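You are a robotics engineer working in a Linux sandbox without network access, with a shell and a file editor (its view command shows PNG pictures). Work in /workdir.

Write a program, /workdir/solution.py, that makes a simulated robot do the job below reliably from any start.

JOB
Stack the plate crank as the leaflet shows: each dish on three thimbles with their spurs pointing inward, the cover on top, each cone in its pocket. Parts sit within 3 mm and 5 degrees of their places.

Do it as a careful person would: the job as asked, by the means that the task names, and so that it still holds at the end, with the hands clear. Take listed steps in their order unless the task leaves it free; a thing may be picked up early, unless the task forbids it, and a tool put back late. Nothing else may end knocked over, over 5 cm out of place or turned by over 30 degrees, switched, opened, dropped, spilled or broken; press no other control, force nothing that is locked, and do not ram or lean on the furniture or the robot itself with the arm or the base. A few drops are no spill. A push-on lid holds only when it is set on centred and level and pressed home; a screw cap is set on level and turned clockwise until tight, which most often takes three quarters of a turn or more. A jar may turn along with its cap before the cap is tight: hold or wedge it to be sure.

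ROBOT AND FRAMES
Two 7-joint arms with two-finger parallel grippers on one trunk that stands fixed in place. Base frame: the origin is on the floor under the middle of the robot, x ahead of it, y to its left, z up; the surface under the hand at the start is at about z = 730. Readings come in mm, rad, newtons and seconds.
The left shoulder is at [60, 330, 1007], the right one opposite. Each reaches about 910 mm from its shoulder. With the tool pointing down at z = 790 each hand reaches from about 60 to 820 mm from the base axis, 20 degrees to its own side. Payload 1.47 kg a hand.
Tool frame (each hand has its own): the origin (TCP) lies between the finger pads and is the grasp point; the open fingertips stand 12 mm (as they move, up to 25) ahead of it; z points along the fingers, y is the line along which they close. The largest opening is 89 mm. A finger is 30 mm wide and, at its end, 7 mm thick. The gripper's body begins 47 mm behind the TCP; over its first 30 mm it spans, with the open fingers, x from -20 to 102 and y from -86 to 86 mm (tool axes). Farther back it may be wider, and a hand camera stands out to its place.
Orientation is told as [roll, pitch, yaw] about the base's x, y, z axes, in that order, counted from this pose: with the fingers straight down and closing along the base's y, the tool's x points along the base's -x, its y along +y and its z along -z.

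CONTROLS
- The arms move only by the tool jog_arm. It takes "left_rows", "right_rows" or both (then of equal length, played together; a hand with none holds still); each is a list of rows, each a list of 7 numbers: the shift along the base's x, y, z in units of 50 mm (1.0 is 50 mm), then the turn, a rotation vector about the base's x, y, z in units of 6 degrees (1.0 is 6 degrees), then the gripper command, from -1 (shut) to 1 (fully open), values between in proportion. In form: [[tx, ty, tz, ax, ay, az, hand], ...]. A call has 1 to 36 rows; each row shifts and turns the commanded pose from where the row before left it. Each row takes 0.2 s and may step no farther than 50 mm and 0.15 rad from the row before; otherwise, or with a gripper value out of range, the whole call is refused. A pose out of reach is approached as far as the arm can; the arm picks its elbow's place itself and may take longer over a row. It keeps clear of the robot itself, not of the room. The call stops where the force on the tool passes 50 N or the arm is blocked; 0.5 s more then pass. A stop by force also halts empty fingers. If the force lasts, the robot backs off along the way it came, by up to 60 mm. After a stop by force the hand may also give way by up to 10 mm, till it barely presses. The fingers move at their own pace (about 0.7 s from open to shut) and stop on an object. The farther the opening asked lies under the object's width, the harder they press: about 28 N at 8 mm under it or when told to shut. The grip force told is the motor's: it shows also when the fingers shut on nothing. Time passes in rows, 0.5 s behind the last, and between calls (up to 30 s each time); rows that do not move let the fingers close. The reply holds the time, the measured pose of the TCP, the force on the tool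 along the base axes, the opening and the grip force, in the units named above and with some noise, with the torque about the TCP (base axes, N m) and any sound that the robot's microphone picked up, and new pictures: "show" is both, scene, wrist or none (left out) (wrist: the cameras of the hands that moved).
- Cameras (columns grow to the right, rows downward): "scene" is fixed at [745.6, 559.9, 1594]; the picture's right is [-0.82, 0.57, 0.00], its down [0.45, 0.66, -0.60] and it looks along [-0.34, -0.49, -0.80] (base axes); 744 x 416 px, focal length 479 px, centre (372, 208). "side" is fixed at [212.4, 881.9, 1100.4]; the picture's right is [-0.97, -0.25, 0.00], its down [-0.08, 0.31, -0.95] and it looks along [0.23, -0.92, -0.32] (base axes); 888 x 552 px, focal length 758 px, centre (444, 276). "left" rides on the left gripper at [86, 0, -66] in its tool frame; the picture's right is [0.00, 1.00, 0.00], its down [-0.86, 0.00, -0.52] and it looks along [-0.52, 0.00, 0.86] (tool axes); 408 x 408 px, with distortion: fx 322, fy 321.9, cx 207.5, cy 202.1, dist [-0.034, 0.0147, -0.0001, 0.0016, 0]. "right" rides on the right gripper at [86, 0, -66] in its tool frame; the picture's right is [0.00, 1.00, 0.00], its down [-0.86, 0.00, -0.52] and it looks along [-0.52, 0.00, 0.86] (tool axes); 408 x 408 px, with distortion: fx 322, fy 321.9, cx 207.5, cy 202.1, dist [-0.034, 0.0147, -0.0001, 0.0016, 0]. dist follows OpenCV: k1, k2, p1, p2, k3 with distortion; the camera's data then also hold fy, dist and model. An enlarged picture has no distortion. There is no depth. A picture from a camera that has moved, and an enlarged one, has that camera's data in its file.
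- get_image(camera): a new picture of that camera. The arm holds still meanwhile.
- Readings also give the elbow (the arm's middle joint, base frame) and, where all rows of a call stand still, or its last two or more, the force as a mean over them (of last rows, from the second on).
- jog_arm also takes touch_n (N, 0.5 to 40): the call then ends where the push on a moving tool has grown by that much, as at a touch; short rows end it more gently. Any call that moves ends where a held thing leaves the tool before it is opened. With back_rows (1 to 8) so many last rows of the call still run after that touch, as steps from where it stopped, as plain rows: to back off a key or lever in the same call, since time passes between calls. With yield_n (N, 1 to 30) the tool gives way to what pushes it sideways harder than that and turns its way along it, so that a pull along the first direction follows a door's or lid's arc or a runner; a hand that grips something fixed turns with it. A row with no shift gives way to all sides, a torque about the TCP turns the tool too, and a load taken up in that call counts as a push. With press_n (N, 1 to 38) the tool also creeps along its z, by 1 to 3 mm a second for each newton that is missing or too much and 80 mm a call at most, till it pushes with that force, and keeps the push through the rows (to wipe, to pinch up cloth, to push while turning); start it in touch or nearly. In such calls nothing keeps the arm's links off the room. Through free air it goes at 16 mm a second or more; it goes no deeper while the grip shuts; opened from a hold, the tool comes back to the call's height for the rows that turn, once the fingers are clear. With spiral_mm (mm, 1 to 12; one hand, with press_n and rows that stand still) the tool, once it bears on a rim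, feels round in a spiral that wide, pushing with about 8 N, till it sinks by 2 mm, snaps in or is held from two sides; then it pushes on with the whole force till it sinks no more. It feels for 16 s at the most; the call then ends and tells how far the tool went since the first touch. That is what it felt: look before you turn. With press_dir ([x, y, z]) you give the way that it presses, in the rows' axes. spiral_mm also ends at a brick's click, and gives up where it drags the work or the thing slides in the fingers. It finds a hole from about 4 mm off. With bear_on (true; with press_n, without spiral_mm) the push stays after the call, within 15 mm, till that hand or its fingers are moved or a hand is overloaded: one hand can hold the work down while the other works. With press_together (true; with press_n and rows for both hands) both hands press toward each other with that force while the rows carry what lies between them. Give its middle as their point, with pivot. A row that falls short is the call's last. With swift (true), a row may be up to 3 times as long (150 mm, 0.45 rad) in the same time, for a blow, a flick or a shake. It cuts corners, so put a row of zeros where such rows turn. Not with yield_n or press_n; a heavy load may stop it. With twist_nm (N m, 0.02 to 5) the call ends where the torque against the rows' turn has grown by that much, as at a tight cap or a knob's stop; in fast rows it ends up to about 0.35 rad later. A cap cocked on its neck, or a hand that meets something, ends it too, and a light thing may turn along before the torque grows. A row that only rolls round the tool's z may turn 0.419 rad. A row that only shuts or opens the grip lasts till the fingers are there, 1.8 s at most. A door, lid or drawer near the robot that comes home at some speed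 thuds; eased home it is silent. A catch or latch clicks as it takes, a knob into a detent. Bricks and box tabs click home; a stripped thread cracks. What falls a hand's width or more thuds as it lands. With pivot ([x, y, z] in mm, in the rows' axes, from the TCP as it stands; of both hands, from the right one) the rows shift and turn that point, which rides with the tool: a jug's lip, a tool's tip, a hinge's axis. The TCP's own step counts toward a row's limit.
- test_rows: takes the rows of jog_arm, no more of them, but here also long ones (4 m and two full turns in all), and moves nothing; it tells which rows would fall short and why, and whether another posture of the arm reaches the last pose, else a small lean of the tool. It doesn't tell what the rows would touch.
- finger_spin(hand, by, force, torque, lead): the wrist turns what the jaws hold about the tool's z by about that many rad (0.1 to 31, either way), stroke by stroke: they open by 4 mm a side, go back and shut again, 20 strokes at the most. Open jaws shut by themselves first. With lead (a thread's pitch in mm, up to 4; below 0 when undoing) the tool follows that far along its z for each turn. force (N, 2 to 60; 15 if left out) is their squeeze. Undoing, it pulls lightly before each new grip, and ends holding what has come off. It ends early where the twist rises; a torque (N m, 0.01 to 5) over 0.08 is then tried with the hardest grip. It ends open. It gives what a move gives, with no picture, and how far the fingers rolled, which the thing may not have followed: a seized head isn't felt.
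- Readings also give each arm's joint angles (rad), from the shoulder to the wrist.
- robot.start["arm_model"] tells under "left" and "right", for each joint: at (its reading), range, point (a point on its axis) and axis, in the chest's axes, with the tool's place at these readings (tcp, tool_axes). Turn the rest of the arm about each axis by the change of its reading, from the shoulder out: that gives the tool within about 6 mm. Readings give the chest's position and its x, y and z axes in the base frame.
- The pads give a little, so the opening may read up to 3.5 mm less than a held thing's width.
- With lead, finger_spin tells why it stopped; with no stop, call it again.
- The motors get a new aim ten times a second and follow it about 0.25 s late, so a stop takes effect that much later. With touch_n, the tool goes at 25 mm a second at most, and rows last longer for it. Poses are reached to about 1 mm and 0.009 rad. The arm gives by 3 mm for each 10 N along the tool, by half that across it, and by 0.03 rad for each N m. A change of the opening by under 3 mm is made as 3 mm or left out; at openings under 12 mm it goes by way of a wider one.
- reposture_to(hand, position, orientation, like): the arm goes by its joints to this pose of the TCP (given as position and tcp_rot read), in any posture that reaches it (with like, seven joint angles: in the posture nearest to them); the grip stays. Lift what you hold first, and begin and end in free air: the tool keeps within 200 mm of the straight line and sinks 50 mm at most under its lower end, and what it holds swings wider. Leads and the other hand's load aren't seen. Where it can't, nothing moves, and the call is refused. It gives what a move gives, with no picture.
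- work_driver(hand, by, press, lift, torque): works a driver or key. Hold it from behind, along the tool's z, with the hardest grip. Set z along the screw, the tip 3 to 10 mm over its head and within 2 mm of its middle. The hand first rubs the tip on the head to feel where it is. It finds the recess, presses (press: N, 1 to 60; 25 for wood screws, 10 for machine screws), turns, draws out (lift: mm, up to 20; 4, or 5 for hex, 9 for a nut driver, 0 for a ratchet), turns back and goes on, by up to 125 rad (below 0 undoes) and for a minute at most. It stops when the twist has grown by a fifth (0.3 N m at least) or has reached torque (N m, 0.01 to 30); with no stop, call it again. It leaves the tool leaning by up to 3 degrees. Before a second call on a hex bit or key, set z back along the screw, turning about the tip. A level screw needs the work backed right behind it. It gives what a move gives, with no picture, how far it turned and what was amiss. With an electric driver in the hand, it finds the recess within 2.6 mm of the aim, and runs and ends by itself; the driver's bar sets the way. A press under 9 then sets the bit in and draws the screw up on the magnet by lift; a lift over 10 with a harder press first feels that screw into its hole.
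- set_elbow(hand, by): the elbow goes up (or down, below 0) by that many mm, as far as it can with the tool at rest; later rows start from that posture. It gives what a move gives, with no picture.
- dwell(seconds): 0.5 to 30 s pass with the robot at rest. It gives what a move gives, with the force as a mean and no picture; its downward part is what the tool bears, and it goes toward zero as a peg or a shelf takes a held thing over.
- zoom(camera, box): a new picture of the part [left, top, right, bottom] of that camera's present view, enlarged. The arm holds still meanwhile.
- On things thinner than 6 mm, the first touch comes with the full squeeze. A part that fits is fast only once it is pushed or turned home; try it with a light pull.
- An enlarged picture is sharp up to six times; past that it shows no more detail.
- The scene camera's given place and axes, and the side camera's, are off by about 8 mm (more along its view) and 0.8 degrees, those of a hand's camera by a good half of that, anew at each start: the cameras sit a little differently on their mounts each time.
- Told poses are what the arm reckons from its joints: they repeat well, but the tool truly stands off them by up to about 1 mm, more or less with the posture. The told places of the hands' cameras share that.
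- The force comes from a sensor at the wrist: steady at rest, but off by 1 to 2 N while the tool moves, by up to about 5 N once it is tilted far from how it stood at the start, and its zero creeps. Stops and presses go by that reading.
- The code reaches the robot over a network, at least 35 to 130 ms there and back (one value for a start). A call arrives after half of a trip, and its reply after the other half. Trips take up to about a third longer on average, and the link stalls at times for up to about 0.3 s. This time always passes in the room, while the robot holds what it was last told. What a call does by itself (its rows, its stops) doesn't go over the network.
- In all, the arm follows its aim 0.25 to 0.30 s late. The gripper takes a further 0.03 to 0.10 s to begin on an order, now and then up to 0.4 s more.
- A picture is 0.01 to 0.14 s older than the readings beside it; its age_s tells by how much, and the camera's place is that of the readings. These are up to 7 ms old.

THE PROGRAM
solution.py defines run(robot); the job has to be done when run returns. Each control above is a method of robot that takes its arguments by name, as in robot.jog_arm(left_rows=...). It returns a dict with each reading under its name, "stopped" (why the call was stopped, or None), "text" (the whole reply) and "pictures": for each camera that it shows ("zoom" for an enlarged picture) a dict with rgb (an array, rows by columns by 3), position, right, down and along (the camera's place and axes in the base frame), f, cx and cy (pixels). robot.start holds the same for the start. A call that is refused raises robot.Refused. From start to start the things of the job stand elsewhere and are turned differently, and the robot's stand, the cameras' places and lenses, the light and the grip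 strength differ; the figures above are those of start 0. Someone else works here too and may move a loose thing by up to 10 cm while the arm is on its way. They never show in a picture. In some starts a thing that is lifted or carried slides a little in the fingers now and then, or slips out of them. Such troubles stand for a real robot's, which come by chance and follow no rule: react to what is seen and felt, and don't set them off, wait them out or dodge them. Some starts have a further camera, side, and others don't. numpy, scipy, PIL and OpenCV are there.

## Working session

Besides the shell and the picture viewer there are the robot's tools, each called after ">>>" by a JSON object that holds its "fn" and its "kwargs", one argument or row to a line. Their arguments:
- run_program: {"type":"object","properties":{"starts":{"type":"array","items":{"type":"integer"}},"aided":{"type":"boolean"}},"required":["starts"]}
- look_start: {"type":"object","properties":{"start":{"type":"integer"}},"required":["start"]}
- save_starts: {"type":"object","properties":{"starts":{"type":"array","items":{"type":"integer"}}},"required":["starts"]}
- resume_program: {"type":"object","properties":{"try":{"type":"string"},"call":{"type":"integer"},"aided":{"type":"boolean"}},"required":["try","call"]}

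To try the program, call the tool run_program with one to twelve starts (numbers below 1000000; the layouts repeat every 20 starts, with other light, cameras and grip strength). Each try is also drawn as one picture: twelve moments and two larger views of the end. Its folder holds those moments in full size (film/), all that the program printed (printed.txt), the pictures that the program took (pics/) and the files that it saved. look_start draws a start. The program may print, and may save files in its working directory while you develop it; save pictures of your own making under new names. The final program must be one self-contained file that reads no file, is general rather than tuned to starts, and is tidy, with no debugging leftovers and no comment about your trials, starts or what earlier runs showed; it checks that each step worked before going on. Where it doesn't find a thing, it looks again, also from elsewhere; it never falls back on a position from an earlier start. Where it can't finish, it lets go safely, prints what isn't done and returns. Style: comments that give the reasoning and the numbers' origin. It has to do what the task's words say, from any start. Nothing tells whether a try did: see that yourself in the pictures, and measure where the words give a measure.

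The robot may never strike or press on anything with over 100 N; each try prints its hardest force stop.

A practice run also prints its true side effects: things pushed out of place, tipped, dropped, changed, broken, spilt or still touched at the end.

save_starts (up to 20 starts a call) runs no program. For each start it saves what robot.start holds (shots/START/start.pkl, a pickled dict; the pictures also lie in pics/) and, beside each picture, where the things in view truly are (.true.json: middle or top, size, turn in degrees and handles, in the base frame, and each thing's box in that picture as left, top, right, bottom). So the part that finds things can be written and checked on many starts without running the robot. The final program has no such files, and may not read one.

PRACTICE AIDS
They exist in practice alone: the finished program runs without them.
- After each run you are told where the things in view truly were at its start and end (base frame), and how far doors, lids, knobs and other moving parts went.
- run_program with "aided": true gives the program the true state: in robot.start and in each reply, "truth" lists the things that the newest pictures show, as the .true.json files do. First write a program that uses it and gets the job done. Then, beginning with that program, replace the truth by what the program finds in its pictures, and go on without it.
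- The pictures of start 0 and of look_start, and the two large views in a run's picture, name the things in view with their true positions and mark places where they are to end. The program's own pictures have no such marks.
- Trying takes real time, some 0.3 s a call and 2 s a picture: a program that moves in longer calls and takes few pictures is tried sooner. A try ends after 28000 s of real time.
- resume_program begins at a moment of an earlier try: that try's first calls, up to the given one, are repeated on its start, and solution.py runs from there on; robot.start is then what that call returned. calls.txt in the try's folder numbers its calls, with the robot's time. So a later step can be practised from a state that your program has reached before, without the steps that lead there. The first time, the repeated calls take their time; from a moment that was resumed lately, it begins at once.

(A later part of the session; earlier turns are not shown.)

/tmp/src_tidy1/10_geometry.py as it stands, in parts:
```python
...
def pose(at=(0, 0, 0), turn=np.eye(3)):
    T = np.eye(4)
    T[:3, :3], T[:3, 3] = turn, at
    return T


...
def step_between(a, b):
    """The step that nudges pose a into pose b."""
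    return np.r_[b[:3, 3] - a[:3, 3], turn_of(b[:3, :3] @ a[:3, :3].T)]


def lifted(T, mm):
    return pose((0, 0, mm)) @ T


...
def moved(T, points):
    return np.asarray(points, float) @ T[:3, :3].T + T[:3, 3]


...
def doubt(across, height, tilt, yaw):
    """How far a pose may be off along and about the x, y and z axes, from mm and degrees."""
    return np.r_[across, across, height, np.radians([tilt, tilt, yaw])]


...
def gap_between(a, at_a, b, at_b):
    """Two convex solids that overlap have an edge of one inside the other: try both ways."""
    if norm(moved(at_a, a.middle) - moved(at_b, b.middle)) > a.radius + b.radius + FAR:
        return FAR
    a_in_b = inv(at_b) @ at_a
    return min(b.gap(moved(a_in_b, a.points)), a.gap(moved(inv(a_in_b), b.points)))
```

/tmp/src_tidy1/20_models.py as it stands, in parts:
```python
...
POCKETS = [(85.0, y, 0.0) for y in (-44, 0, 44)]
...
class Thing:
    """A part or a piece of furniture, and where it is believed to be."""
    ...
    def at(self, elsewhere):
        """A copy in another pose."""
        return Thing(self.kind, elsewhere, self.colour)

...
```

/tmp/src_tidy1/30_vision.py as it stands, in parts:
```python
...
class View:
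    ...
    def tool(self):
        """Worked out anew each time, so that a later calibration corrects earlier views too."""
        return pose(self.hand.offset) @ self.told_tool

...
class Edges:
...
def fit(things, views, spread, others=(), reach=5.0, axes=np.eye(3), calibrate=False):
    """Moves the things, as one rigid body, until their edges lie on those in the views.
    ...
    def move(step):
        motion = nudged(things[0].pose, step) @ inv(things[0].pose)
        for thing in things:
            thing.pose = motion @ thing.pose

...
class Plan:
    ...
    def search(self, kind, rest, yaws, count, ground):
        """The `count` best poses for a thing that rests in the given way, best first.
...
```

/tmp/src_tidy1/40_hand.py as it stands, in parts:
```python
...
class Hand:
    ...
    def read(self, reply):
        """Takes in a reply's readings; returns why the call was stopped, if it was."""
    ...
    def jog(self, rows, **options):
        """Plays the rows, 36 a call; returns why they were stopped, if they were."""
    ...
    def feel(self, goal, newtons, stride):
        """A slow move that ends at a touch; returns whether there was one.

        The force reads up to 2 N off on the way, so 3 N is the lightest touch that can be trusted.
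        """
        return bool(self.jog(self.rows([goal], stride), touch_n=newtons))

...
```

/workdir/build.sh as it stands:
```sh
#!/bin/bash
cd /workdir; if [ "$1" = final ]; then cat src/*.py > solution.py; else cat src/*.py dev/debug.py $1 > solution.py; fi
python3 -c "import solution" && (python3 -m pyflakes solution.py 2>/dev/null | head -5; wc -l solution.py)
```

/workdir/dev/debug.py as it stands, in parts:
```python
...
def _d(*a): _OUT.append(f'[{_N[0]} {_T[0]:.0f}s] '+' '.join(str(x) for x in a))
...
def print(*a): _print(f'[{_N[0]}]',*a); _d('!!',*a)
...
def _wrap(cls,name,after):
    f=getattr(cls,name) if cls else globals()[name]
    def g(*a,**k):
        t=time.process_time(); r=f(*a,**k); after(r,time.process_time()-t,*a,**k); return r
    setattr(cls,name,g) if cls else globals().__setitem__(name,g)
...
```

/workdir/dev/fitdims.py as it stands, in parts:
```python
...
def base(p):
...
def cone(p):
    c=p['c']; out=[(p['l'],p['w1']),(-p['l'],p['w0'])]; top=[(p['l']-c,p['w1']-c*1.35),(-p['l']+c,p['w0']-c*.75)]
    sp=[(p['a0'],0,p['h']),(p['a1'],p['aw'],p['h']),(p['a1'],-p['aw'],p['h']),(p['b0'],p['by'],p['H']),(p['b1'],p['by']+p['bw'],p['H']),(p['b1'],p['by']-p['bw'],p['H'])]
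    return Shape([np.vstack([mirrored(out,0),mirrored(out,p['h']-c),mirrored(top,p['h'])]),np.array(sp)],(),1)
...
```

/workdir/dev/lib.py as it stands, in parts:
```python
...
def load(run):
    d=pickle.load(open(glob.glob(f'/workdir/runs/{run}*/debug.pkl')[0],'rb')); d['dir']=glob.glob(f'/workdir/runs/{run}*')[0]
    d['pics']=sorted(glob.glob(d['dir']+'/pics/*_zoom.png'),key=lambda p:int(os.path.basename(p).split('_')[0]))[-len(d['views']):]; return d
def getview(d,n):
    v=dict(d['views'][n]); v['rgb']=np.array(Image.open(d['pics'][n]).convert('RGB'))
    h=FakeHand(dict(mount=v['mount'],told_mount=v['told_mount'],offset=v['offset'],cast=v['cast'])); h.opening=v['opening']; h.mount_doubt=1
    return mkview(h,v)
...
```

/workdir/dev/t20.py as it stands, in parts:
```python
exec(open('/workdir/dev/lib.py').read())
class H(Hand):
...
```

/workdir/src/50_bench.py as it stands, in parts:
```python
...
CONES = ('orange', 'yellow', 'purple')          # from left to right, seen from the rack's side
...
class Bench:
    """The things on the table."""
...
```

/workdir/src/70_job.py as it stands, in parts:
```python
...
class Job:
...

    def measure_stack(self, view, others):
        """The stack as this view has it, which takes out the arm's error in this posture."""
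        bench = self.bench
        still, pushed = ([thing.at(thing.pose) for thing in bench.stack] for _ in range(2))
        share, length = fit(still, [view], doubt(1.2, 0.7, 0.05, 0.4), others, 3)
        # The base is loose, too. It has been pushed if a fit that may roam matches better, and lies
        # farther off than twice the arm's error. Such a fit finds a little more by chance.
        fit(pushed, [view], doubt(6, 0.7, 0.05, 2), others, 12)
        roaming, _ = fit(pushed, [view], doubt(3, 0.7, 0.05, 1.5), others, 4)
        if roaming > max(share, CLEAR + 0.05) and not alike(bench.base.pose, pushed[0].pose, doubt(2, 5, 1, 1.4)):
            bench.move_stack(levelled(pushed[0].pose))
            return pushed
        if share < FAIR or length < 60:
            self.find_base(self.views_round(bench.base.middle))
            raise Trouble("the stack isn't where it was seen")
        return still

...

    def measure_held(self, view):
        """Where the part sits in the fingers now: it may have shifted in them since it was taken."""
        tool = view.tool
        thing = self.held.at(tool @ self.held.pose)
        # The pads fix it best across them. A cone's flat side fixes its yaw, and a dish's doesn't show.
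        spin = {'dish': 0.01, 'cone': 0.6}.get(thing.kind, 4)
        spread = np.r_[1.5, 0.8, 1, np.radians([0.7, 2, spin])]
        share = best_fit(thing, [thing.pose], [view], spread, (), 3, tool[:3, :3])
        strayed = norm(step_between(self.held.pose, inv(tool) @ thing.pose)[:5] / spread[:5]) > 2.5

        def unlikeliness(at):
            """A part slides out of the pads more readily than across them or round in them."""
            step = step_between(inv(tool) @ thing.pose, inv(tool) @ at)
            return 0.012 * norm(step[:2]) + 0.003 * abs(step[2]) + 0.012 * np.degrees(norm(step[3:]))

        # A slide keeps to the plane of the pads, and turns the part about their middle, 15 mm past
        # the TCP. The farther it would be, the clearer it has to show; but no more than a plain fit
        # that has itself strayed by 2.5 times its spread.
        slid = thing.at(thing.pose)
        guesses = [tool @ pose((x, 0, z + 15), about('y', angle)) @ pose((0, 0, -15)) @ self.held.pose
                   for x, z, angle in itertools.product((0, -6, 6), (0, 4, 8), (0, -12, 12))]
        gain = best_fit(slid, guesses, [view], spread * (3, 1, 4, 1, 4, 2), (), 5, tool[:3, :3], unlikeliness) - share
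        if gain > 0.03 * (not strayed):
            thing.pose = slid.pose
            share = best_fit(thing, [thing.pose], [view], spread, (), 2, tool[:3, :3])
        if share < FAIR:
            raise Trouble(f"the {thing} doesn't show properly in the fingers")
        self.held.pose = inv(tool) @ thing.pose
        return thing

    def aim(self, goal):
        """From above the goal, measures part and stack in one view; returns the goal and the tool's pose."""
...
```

View /workdir/pics/a.png

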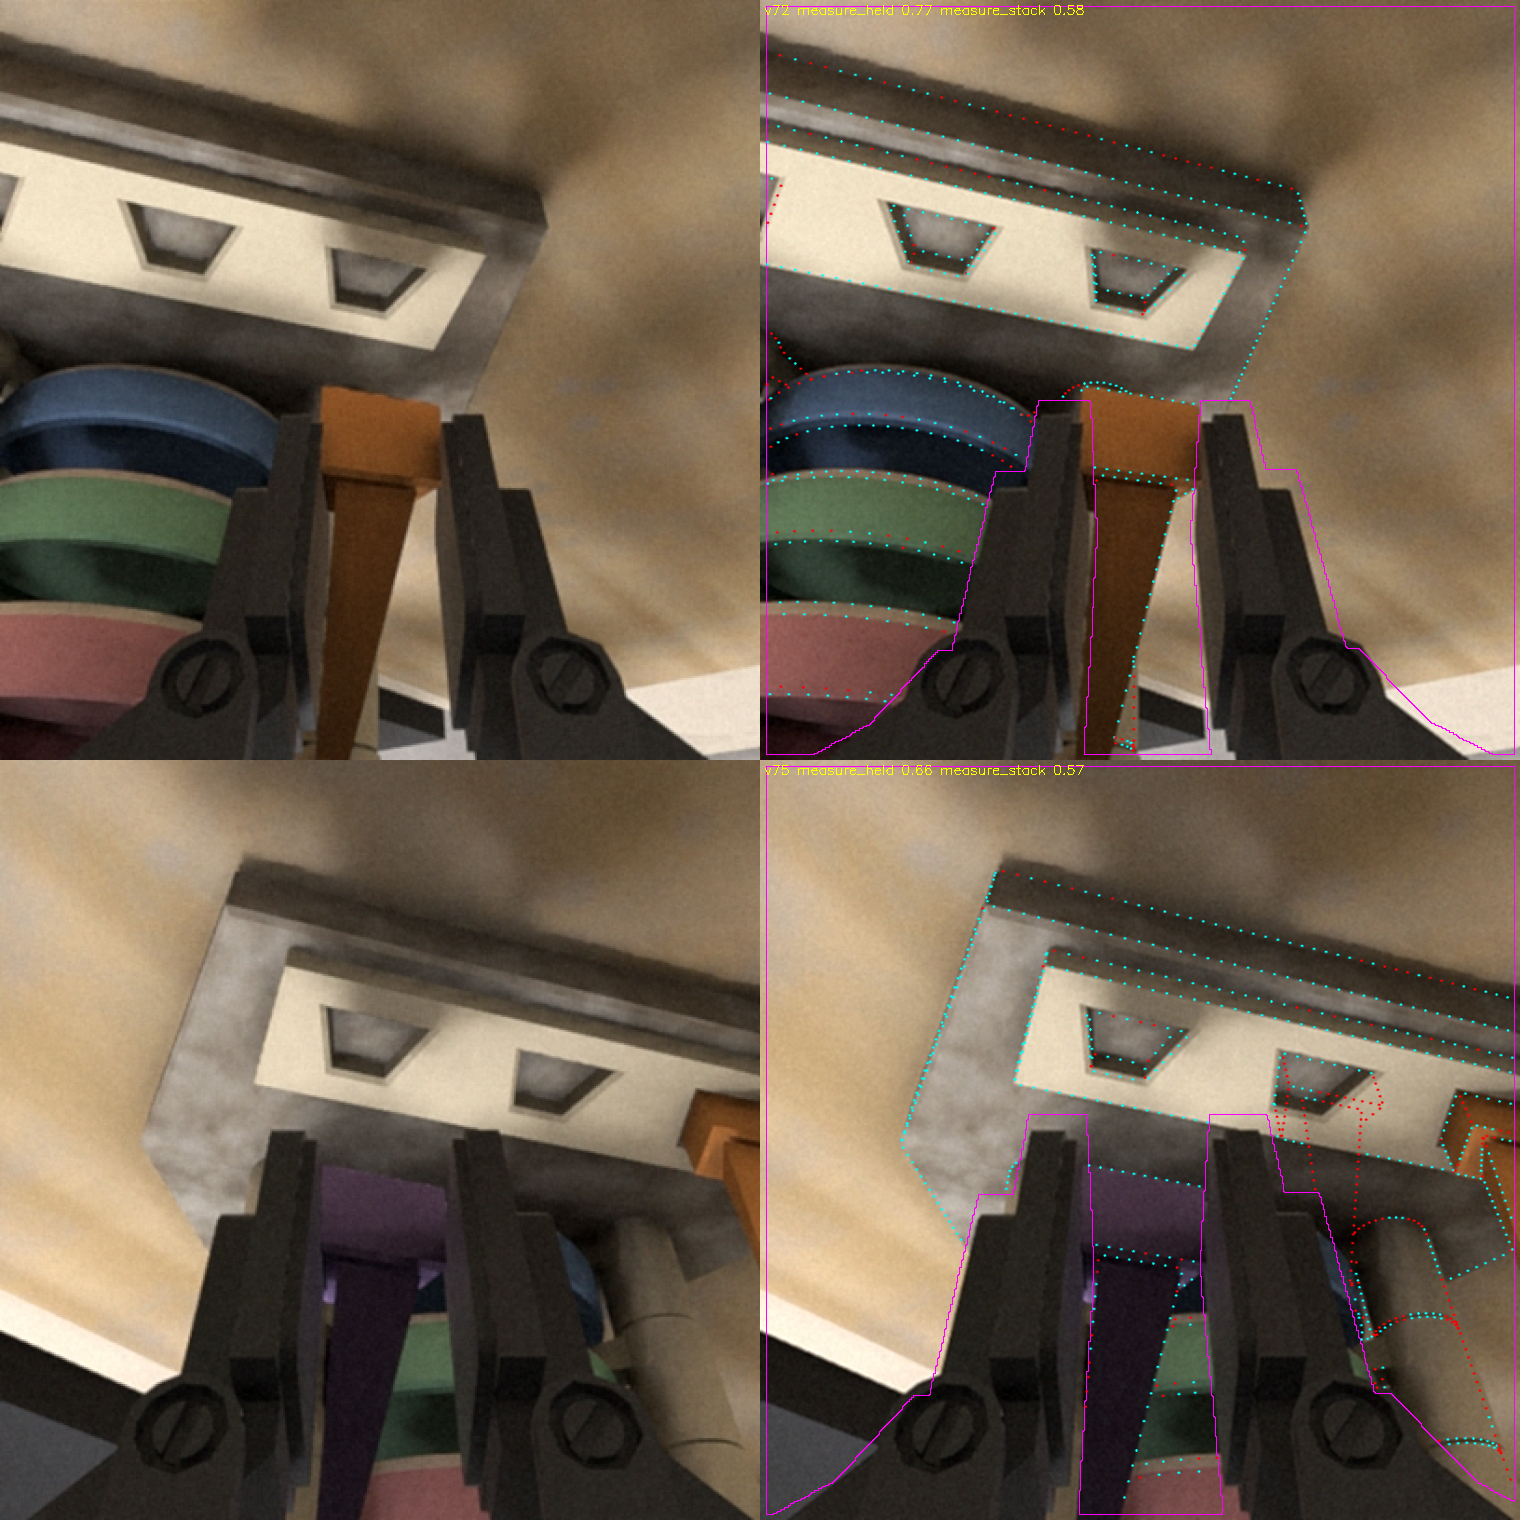

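```bash
cd /workdir && cat > /tmp/cb.py <<'EOF'
exec(open('/workdir/dev/lib.py').read())
import re
R=[]
for p in sorted(glob.glob('/workdir/runs/0[23]*/debug.txt')):
    run=p.split('/')[-2]
    if run<'024' or run[:3] in('025','027','028','029','032'): continue
    d=load(run); L=open(p).read().split('\n')
    for i,l in enumerate(L):
        if ' plan ' in l and 'cone' in l: plan=l
        if 'measure_held' in l and 'cone' in l and ' n1' == l[-3:] and 'measure_held' not in L[i-1]:
            n=int(re.search(r' v(\d+) ',l).group(1)); fs=[]
            for m in L[i+1:i+16]:
                if 'feel' in m: fs.append([float(x) for x in re.search(r'feel (\w+) d\(([^|]*)',m).group(2).split(',')])
                if 'check' in m or ' plan ' in m: break
            if not fs: continue
            ms=[e for e in d['log'] if e[1]==n and e[0]=='measure_stack'][0]
            S=[Thing(k,P) for k,P in ms[3]]; cone=[Thing(k,P) for k,P in ms[4]]; v=getview(d,n)
            b=S[0].at(S[0].pose); q=fit([b],[v],doubt(1.2,.7,.05,.4),S[1:]+cone,1.5)
            col=re.search(r'(\w+) cone',l).group(1); pk=POCKETS[CONES.index(col)]; pk=np.array([pk[0],pk[1],20])
            A=S[0].pose[:3,:3].T; dd=A@(moved(b.pose,pk)-moved(S[0].pose,pk))
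            held=[e for e in d['log'] if e[1]==n and e[0]=='measure_held'][0]
            dh=A@(cone[0].pose[:3,3]-held[5][:3,3]); miss=A@np.r_[fs[0][:2],0]
            R.append((fs[0][2],run,col[0],re.search(r'az\S+ lean\S+',plan).group(0),dd,dh,miss,len(fs),np.degrees(norm(step_between(held[5],cone[0].pose)[3:]))))
np.set_printoptions(precision=1,suppress=True,sign=' ',floatmode='fixed')
for r in sorted(R,key=lambda r:r[0]): print(f'{r[0]:.1f} {r[1]} {r[2]} {r[3]:14s} base-only',r[4],'held',r[5],f'{r[8]:.1f}','miss',r[6][:2])
pickle.dump(R,open('/tmp/R.pkl','wb'))
EOF
python3 /tmp/cb.py
```

```text
2.3 031_start74 y az16 lean-8    base-only [-0.1 -0.0 -0.1] held [-0.4 -0.2  0.4] 0.2 miss [-0.4 -0.5]
2.4 024_start54 y az17 lean-8    base-only [-0.0  0.0  0.0] held [-0.4  0.1  0.1] 0.2 miss [-0.6 -0.8]
2.5 024_start49 o az-17 lean-8   base-only [-0.2 -0.0 -0.3] held [-0.4  0.0  0.5] 0.7 miss [-0.1  0.2]
2.7 026_start62 o az-16 lean-8   base-only [-0.2 -0.0 -0.3] held [-0.7  0.4  0.6] 0.9 miss [-0.2  0.1]
2.7 026_start70 p az16 lean-8    base-only [-0.3  0.2 -0.5] held [-0.8 -0.2  0.5] 0.6 miss [-0.7 -0.1]
2.7 031_start74 o az-16 lean-8   base-only [-0.1  0.0 -0.2] held [-0.6  0.0  0.6] 0.8 miss [-0.5 -0.3]
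2.8 024_start45 y az17 lean-8    base-only [ 0.2  0.0  0.4] held [-0.3 -0.4  0.3] 0.5 miss [-0.5  0.5]
2.8 024_start56 y az17 lean-8    base-only [ 0.2  0.4  0.4] held [-0.2 -0.3  0.3] 0.8 miss [-0.1 -0.2]
2.8 026_start65 y az16 lean-8    base-only [-0.1 -0.1 -0.1] held [-0.6 -0.7  0.6] 0.7 miss [-0.4 -0.1]
2.8 026_start68 p az16 lean-8    base-only [-0.2  0.1 -0.4] held [-0.7 -0.5  0.7] 0.4 miss [-0.3  0.4]
2.8 031_start73 y az-16 lean-22  base-only [-0.0  0.0 -0.0] held [ 0.2 -0.5  0.3] 0.5 miss [ 0.5 -0.2]
2.9 024_start54 o az-17 lean-8   base-only [-0.1 -0.0 -0.2] held [-0.5  0.3  0.2] 0.8 miss [-0.2 -0.6]
2.9 026_start63 p az16 lean-8    base-only [-0.2  0.0 -0.3] held [-0.9 -0.4  0.8] 1.0 miss [-0.2  0.2]
2.9 031_start75 o az-16 lean-8   base-only [-0.0 -0.0 -0.1] held [-0.8  0.2  0.3] 0.6 miss [-0.4 -0.5]
2.9 031_start75 y az-16 lean-22  base-only [ 0.2  0.2  0.2] held [-1.2  0.3  0.3] 1.6 miss [-0.4  0.1]
3.0 026_start65 o az-16 lean-8   base-only [-0.2  0.0 -0.4] held [-0.3 -0.5  0.5] 0.5 miss [-0.3 -0.2]
3.0 026_start69 y az-16 lean-22  base-only [ 0.4  0.2  0.6] held [-0.9  0.0  0.0] 1.1 miss [-0.6 -0.2]
3.0 026_start88 y az16 lean-8    base-only [ 0.2  0.1  0.3] held [-0.2 -0.3  0.7] 0.3 miss [ 0.4 -0.1]
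3.0 026_start88 p az16 lean-8    base-only [-0.3  0.0 -0.4] held [-0.3 -0.3  0.5] 0.3 miss [ 0.3  0.5]
3.1 024_start49 y az-17 lean-22  base-only [ 0.3  0.2  0.3] held [ 0.1 -0.1  0.5] 0.5 miss [ 0.2 -0.3]
3.1 024_start59 y az-17 lean-22  base-only [ 0.2  0.1  0.2] held [ 0.5 -0.2  0.3] 0.3 miss [-0.0 -0.4]
3.1 026_start89 p az16 lean-8    base-only [-0.2  0.0 -0.4] held [ 0.1  0.1  0.4] 0.3 miss [ 0.4  0.1]
3.1 031_start72 y az-16 lean-22  base-only [ 0.2  0.1  0.4] held [-0.0  0.0  0.7] 0.9 miss [-0.5  0.6]
3.2 024_start45 p az-17 lean-22  base-only [ 0.2 -0.0  0.2] held [-1.0 -0.1  0.3] 0.7 miss [-0.0 -0.4]
3.2 024_start53 y az17 lean-8    base-only [-0.1 -0.0 -0.0] held [-0.5 -0.2  0.6] 0.5 miss [-0.8 -0.8]
3.2 024_start57 p az-17 lean-22  base-only [-0.0  0.7  0.0] held [-1.0  0.4 -0.2] 0.6 miss [-0.0 -0.3]
3.2 026_start70 y az16 lean-8    base-only [ 0.2  0.0  0.3] held [-0.7 -0.3  0.3] 0.4 miss [-0.2 -0.4]
3.3 026_start62 y az-16 lean-22  base-only [ 0.1  0.1  0.2] held [-0.3  0.3  0.4] 0.8 miss [-0.2 -0.0]
3.3 026_start63 o az16 lean-8    base-only [ 0.5  0.1  0.7] held [-1.6 -0.4 -0.1] 1.3 miss [-0.5 -0.2]
3.3 031_start72 o az16 lean-8    base-only [ 0.3  0.1  0.4] held [-1.9 -0.6 -0.1] 1.0 miss [-0.8 -0.1]
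3.4 024_start41 o az17 lean-8    base-only [ 0.6  0.4  1.0] held [-0.5 -0.0  0.1] 0.4 miss [ 0.5 -0.1]
3.4 031_start73 o az-16 lean-8   base-only [-0.1 -0.0 -0.2] held [-0.5 -0.0  0.6] 0.9 miss [-0.4 -0.0]
3.5 026_start69 o az-16 lean-8   base-only [ 0.1  0.0  0.2] held [-1.1  0.1  0.5] 0.6 miss [-0.2  0.1]
3.6 024_start55 o az-17 lean-8   base-only [ 0.0 -0.0  0.0] held [-0.4 -0.0  0.5] 0.7 miss [ 0.5  0.0]
3.6 024_start55 y az-17 lean-22  base-only [ 0.2 -0.0  0.2] held [ 0.6 -0.4  0.7] 0.7 miss [ 0.1 -0.6]
3.6 024_start57 o az-17 lean-8   base-only [ 0.1  0.0  0.2] held [-0.6  0.2  0.5] 0.8 miss [-0.3  0.1]
3.6 026_start65 p az-16 lean-22  base-only [-0.1  0.5 -0.1] held [-1.3 -0.3  0.5] 1.0 miss [-0.4 -0.3]
3.7 024_start59 o az-17 lean-8   base-only [-0.0 -0.0 -0.0] held [-0.4 -0.1  0.6] 0.6 miss [ 0.2 -0.3]
3.8 024_start53 o az17 lean-8    base-only [ 0.3 -0.1  0.5] held [-0.8 -0.3  0.4] 0.7 miss [ 0.4 -0.4]
3.8 024_start53 p az-17 lean-22  base-only [ 0.2  0.0  0.3] held [-0.8  0.1  0.3] 0.5 miss [-0.1  0.2]
3.9 024_start54 p az-17 lean-22  base-only [ 0.4  0.3  0.6] held [-1.1  0.4  0.3] 0.8 miss [-0.3 -0.7]
4.1 024_start56 o az17 lean-8    base-only [ 0.7  0.4  1.2] held [-0.6 -0.2 -0.3] 0.2 miss [ 0.5 -0.2]
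4.1 024_start59 p az-17 lean-22  base-only [ 0.5  0.3  0.6] held [-0.4 -0.0  0.5] 0.4 miss [ 0.2  0.4]
4.2 026_start68 o az16 lean-8    base-only [ 0.5  0.3  0.8] held [-1.0 -0.4  0.2] 0.7 miss [-0.3 -0.2]
4.3 026_start88 o az16 lean-8    base-only [ 0.8  0.2  1.1] held [-0.5 -0.2  0.4] 0.2 miss [ 0.6  0.1]
4.7 024_start48 o az17 lean-8    base-only [ 0.7  0.3  1.2] held [-0.4 -0.1  0.3] 0.3 miss [ 0.1  0.2]
5.6 024_start48 p az17 lean-8    base-only [-0.6  0.1 -0.9] held [-0.3 -0.1  0.3] 0.6 miss [-0.1  0.6]
5.8 026_start63 y az16 lean-8    base-only [-0.0 -0.1  0.0] held [-1.0 -0.4  0.5] 1.4 miss [-0.6  0.0]
6.0 031_start74 p az-16 lean-22  base-only [ 0.4  0.6  0.6] held [-0.2 -0.2 -2.5] 1.3 miss [-0.6  0.1]
6.1 024_start41 p az17 lean-8    base-only [-0.2  0.1 -0.3] held [-0.2 -0.2  0.3] 0.3 miss [-0.3  0.2]
6.2 024_start41 y az17 lean-8    base-only [ 0.0  0.1  0.1] held [-0.0 -0.2  0.5] 0.3 miss [ 0.0  0.4]
6.2 024_start48 y az17 lean-8    base-only [ 0.1  0.3  0.2] held [-0.5 -0.2  0.6] 0.2 miss [-0.0 -0.6]
6.2 024_start56 p az17 lean-8    base-only [-0.4  0.1 -0.6] held [-0.8 -0.4  0.3] 0.1 miss [ 0.1  0.5]
6.4 026_start61 p az16 lean-8    base-only [-0.2 -0.0 -0.4] held [ 0.2 -0.2  0.3] 1.9 miss [-0.3 -0.3]
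6.4 026_start89 y az-16 lean-22  base-only [ 0.2 -0.1  0.3] held [ 0.3 -0.1 -0.4] 1.7 miss [-0.4  0.2]
6.6 026_start69 p az16 lean-8    base-only [-0.3  0.1 -0.4] held [-0.2  0.1  0.6] 0.3 miss [-0.5  0.1]
6.7 024_start57 y az-17 lean-22  base-only [ 0.0  0.3  0.0] held [ 0.5 -0.1  0.9] 0.3 miss [-0.4  0.1]
6.7 026_start60 y az-16 lean-22  base-only [ 0.0  0.1  0.1] held [-0.2 -0.4  0.8] 0.9 miss [-0.1 -0.3]
6.7 026_start62 p az16 lean-8    base-only [-0.4  0.1 -0.5] held [-0.5  0.1  0.3] 0.0 miss [-0.8  0.1]
6.8 026_start68 y az16 lean-8    base-only [ 0.1  0.2  0.2] held [-0.2 -0.4  0.6] 0.1 miss [ 0.4  0.7]
6.9 026_start89 o az-16 lean-8   base-only [-0.0 -0.0  0.0] held [ 0.4  0.2  0.7] 0.1 miss [-0.0 -0.3]
7.0 026_start70 o az-16 lean-8   base-only [-0.0 -0.0  0.0] held [-1.2  0.3  0.6] 0.8 miss [ 0.4 -0.4]
7.1 024_start55 p az-17 lean-22  base-only [-0.1  0.6 -0.1] held [-0.9 -0.0  0.4] 0.8 miss [ 0.0 -0.3]
7.1 026_start61 y az16 lean-8    base-only [ 0.1  0.0  0.2] held [-0.5 -0.4  0.6] 0.3 miss [ 0.3  0.6]
7.2 031_start75 p az-16 lean-22  base-only [ 0.6  0.1  0.8] held [-1.7  0.4  0.0] 0.8 miss [-0.4 -0.3]
7.4 026_start60 o az-16 lean-8   base-only [-0.1 -0.0 -0.2] held [ 2.0 -1.0 -0.3] 1.0 miss [ 0.4 -0.4]
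7.4 031_start73 p az-16 lean-22  base-only [ 0.1  0.8  0.1] held [-0.8 -0.5  0.3] 0.9 miss [ 0.4 -0.2]
7.5 026_start61 o az16 lean-8    base-only [ 0.6  0.0  0.9] held [-0.4 -0.1  0.3] 0.2 miss [-0.4  0.2]
7.5 031_start72 p az-16 lean-22  base-only [ 0.5  0.1  0.6] held [-0.6 -0.1  0.1] 1.4 miss [ 0.1  0.4]
7.8 026_start60 p az-16 lean-22  base-only [-0.1  0.7  0.0] held [-0.5 -0.3  0.3] 0.4 miss [-0.5 -0.1]
8.0 024_start45 o az-17 lean-8   base-only [ 0.1  0.0  0.2] held [-0.5 -0.2  0.7] 0.8 miss [-0.4 -0.5]
```

```bash
cd /workdir && cat > /tmp/plan.py <<'EOF'

_all=list(leaflet_steps())
def leaflet_steps(): return _all[-3:]
_gaps=Bench.gaps
def _g(b,shape,at,but=None):
    g=_gaps(b,shape,at,but)
    return np.r_[g,[gap_between(shape,at,t.shape,b.base.pose@t.pose) for t in _all[:-3]]] if b.board else g
Bench.gaps=_g
Job.undone_steps=lambda j:[]
_wrap(Hand,'read',lambda r,t,h,rep:setattr(h,'torque',np.array(rep[h.side+'_torque'])))
_put=Job.put
def _xput(job,goal):
    h=job.hand; seat,tool=job.aim(goal); A=seat[:3,:3]; out=[]
    for dx,dy in [(0,0),(0.8,0),(-0.8,0),(0,0.8),(0,-0.8),(1.6,0),(-1.6,0),(0,1.6),(0,-1.6),(0,0)]:
        t=pose(A@(dx,dy,0))@tool
        h.move(lifted(t,10)); h.jog([[0.0]*6+[h.command]]*3); f0,t0=h.force,h.torque
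        h.feel(lifted(t,-2.5),3,1.5); p=h.pose[2,3]-t[2,3]; m=A.T@(h.pose[:3,3]-tool[:3,3]); s=''
        if p>3:
            h.jog([[0.0]*6+[h.command]]*4,press_n=5,press_dir=[0,0,-1]); f=h.force-f0
            tq=h.torque-t0+np.cross(h.pose[:3,3]-seat[:3,3]-(0,0,p),f)/1000
            s=f'-> {h.pose[2,3]-t[2,3]:.1f} F{(A.T@f).round(1)} r{(A.T@np.array([-tq[1],tq[0],0])*1000/max(f[2],.5))[:2].round(0)}'
        _d(f'PECK {job.held} ({dx},{dy}) at({m[0]:.1f},{m[1]:.1f}) proud {p:.1f} {s}')
        h.move(lifted(h.pose,9))
    return _put(job,goal)
Job.put=_xput
EOF
./build.sh /tmp/plan.py
```

```text
1854 solution.py
```

>>> {"fn": "run_program", "kwargs": {
  "starts": [76,61,60,41],
  "aided": true
}}

```text
start 76: the program ran to its end; ended at 474 s after 292 calls; force stops 0; side effects: none; picture: runs/033_start76/film.png
truly, at the start (base frame, mm): crank base middle [391.0, 19.0, 754.0], turned 124.0 degrees; kiln thimble middle [270.0, -142.0, 761.0], turned 107.0 degrees; kiln thimble middle [360.0, -145.0, 761.0], turned 132.0 degrees; kiln thimble middle [434.0, -144.0, 761.0], turned 119.0 degrees; glazed dish middle [262.0, 407.0, 750.0], turned -78.0 degrees; kiln thimble middle [283.0, -213.0, 761.0], turned 106.0 degrees; kiln thimble middle [344.0, -221.0, 761.0], turned 113.0 degrees; kiln thimble middle [498.0, -153.0, 761.0], turned -117.0 degrees; glazed dish middle [424.0, 211.0, 750.0], turned -90.0 degrees; kiln thimble middle [283.0, -287.0, 761.0], turned 117.0 degrees; kiln thimble middle [334.0, -313.0, 761.0], turned -15.0 degrees; kiln thimble middle [409.0, -291.0, 761.0], turned 7.0 degrees; glazed dish middle [299.0, 211.0, 750.0], turned -90.0 degrees; kiln thimble middle [299.0, -380.0, 761.0], turned -133.0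 degrees; kiln thimble middle [574.0, -281.0, 761.0], turned -105.0 degrees; kiln thimble middle [388.0, -368.0, 761.0], turned -15.0 degrees
truly, at the end (base frame, mm): crank base middle [388.0, 17.0, 754.0], turned 126.0 degrees; kiln thimble middle [270.0, -142.0, 761.0], turned 107.0 degrees; kiln thimble middle [360.0, -145.0, 761.0], turned 132.0 degrees; kiln thimble middle [434.0, -144.0, 761.0], turned 119.0 degrees; glazed dish middle [262.0, 408.0, 750.0], turned -78.0 degrees; kiln thimble middle [283.0, -213.0, 761.0], turned 106.0 degrees; kiln thimble middle [344.0, -221.0, 761.0], turned 113.0 degrees; kiln thimble middle [498.0, -153.0, 761.0], turned -117.0 degrees; glazed dish middle [424.0, 211.0, 750.0], turned -90.0 degrees; kiln thimble middle [283.0, -287.0, 761.0], turned 117.0 degrees; kiln thimble middle [334.0, -313.0, 761.0], turned -15.0 degrees; kiln thimble middle [409.0, -291.0, 761.0], turned 7.0 degrees; glazed dish middle [299.0, 211.0, 750.0], turned -90.0 degrees; kiln thimble middle [299.0, -380.0, 761.0], turned -133.0 degrees; kiln thimble middle [574.0, -280.0, 761.0], turned -105.0 degrees; kiln thimble middle [388.0, -367.0, 761.0], turned -15.0 degrees
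[290] The crank is stacked.

start 61: the program ran to its end; ended at 506 s after 318 calls; force stops 0; side effects: none; picture: runs/033_start61/film.png
truly, at the start (base frame, mm): crank base middle [376.0, 40.0, 754.0], turned 93.0 degrees; kiln thimble middle [245.0, -158.0, 761.0], turned 15.0 degrees; kiln thimble middle [383.0, -91.0, 761.0], turned -19.0 degrees; kiln thimble middle [266.0, -88.0, 761.0], turned 95.0 degrees; glazed dish middle [267.0, 408.0, 750.0], turned 108.0 degrees; kiln thimble middle [297.0, -219.0, 761.0], turned 39.0 degrees; kiln thimble middle [355.0, -224.0, 761.0], turned 143.0 degrees; kiln thimble middle [458.0, -222.0, 761.0], turned 43.0 degrees; glazed dish middle [415.0, 205.0, 750.0], turned -90.0 degrees; kiln thimble middle [277.0, -293.0, 761.0], turned 117.0 degrees; kiln thimble middle [366.0, -317.0, 761.0], turned 118.0 degrees; kiln thimble middle [475.0, -372.0, 761.0], turned 77.0 degrees; glazed dish middle [290.0, 205.0, 750.0], turned -90.0 degrees; kiln thimble middle [567.0, -304.0, 761.0], turned 158.0 degrees; kiln thimble middle [280.0, -383.0, 761.0], turned 134.0 degrees; kiln thimble middle [557.0, -389.0, 761.0], turned 78.0 degrees
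truly, at the end (base frame, mm): crank base middle [416.0, 16.0, 754.0], turned 92.0 degrees; kiln thimble middle [245.0, -158.0, 761.0], turned 16.0 degrees; kiln thimble middle [383.0, -91.0, 761.0], turned -19.0 degrees; kiln thimble middle [266.0, -88.0, 761.0], turned 95.0 degrees; glazed dish middle [267.0, 408.0, 750.0], turned 108.0 degrees; kiln thimble middle [297.0, -219.0, 761.0], turned 39.0 degrees; kiln thimble middle [355.0, -224.0, 761.0], turned 143.0 degrees; kiln thimble middle [458.0, -222.0, 761.0], turned 43.0 degrees; glazed dish middle [415.0, 205.0, 750.0], turned -90.0 degrees; kiln thimble middle [277.0, -293.0, 761.0], turned 117.0 degrees; kiln thimble middle [366.0, -317.0, 761.0], turned 118.0 degrees; kiln thimble middle [475.0, -372.0, 761.0], turned 77.0 degrees; glazed dish middle [290.0, 205.0, 750.0], turned -90.0 degrees; kiln thimble middle [567.0, -304.0, 761.0], turned 158.0 degrees; kiln thimble middle [280.0, -383.0, 761.0], turned 134.0 degrees; kiln thimble middle [557.0, -389.0, 761.0], turned 78.0 degrees
[37] Looking again: the views of the base disagree.
[316] The crank is stacked.

start 60: the program ran to its end; ended at 483 s after 299 calls; force stops 0; side effects: none; picture: runs/033_start60/film.png
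truly, at the start (base frame, mm): crank base middle [466.0, -35.0, 754.0], turned -90.0 degrees; kiln thimble middle [376.0, -196.0, 761.0], turned 95.0 degrees; kiln thimble middle [453.0, -201.0, 761.0], turned 132.0 degrees; kiln thimble middle [541.0, -159.0, 761.0], turned 118.0 degrees; glazed dish middle [379.0, 321.0, 750.0], turned -54.0 degrees; kiln thimble middle [352.0, -288.0, 761.0], turned 169.0 degrees; kiln thimble middle [592.0, -229.0, 761.0], turned -114.0 degrees; kiln thimble middle [469.0, -285.0, 761.0], turned 169.0 degrees; glazed dish middle [515.0, 155.0, 750.0], turned -90.0 degrees; kiln thimble middle [589.0, -347.0, 761.0], turned 171.0 degrees; kiln thimble middle [674.0, -374.0, 761.0], turned -115.0 degrees; kiln thimble middle [654.0, -290.0, 761.0], turned 19.0 degrees; glazed dish middle [390.0, 155.0, 750.0], turned -90.0 degrees; kiln thimble middle [466.0, -356.0, 761.0], turned 71.0 degrees; kiln thimble middle [452.0, -415.0, 761.0], turned 115.0 degrees; kiln thimble middle [403.0, -295.0, 761.0], turned 171.0 degrees
truly, at the end (base frame, mm): crank base middle [464.0, -38.0, 754.0], turned -89.0 degrees; kiln thimble middle [376.0, -196.0, 761.0], turned 95.0 degrees; kiln thimble middle [453.0, -201.0, 761.0], turned 132.0 degrees; kiln thimble middle [541.0, -159.0, 761.0], turned 117.0 degrees; glazed dish middle [379.0, 321.0, 750.0], turned -54.0 degrees; kiln thimble middle [352.0, -288.0, 761.0], turned 169.0 degrees; kiln thimble middle [592.0, -229.0, 761.0], turned -114.0 degrees; kiln thimble middle [469.0, -285.0, 761.0], turned 169.0 degrees; glazed dish middle [515.0, 155.0, 750.0], turned -90.0 degrees; kiln thimble middle [588.0, -347.0, 761.0], turned 171.0 degrees; kiln thimble middle [674.0, -374.0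, 761.0], turned -115.0 degrees; kiln thimble middle [654.0, -290.0, 761.0], turned 19.0 degrees; glazed dish middle [390.0, 155.0, 750.0], turned -90.0 degrees; kiln thimble middle [466.0, -356.0, 761.0], turned 71.0 degrees; kiln thimble middle [452.0, -415.0, 761.0], turned 115.0 degrees; kiln thimble middle [403.0, -295.0, 761.0], turned 171.0 degrees
[296] The crank is stacked.

start 41: the program ran to its end; ended at 591 s after 376 calls; force stops 0; side effects: none; picture: runs/033_start41/film.png
truly, at the start (base frame, mm): crank base middle [375.0, 40.0, 754.0], turned 93.0 degrees; kiln thimble middle [245.0, -158.0, 761.0], turned 16.0 degrees; kiln thimble middle [383.0, -91.0, 761.0], turned -19.0 degrees; kiln thimble middle [266.0, -88.0, 761.0], turned 95.0 degrees; glazed dish middle [267.0, 408.0, 750.0], turned 108.0 degrees; kiln thimble middle [297.0, -219.0, 761.0], turned 39.0 degrees; kiln thimble middle [355.0, -224.0, 761.0], turned 143.0 degrees; kiln thimble middle [458.0, -222.0, 761.0], turned 43.0 degrees; glazed dish middle [415.0, 205.0, 750.0], turned -90.0 degrees; kiln thimble middle [277.0, -293.0, 761.0], turned 117.0 degrees; kiln thimble middle [366.0, -317.0, 761.0], turned 118.0 degrees; kiln thimble middle [475.0, -372.0, 761.0], turned 77.0 degrees; glazed dish middle [290.0, 205.0, 750.0], turned -90.0 degrees; kiln thimble middle [567.0, -304.0, 761.0], turned 158.0 degrees; kiln thimble middle [280.0, -383.0, 761.0], turned 134.0 degrees; kiln thimble middle [557.0, -389.0, 761.0], turned 78.0 degrees
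truly, at the end (base frame, mm): crank base middle [369.0, 34.0, 754.0], turned 90.0 degrees; kiln thimble middle [245.0, -158.0, 761.0], turned 16.0 degrees; kiln thimble middle [383.0, -91.0, 761.0], turned -19.0 degrees; kiln thimble middle [266.0, -88.0, 761.0], turned 95.0 degrees; glazed dish middle [267.0, 408.0, 750.0], turned 108.0 degrees; kiln thimble middle [298.0, -219.0, 761.0], turned 39.0 degrees; kiln thimble middle [355.0, -224.0, 761.0], turned 143.0 degrees; kiln thimble middle [458.0, -222.0, 761.0], turned 43.0 degrees; glazed dish middle [415.0, 205.0, 750.0], turned -90.0 degrees; kiln thimble middle [277.0, -293.0, 761.0], turned 117.0 degrees; kiln thimble middle [366.0, -317.0, 761.0], turned 118.0 degrees; kiln thimble middle [476.0, -372.0, 761.0], turned 77.0 degrees; glazed dish middle [290.0, 205.0, 750.0], turned -90.0 degrees; kiln thimble middle [567.0, -304.0, 761.0], turned 158.0 degrees; kiln thimble middle [280.0, -383.0, 761.0], turned 134.0 degrees; kiln thimble middle [558.0, -389.0, 761.0], turned 78.0 degrees
[141] Trying again: the right hand ended 5 mm from its goal (out of reach).
[296] Trying again: the right hand ended 4 mm from its goal (out of reach).
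[374] The crank is stacked.
```

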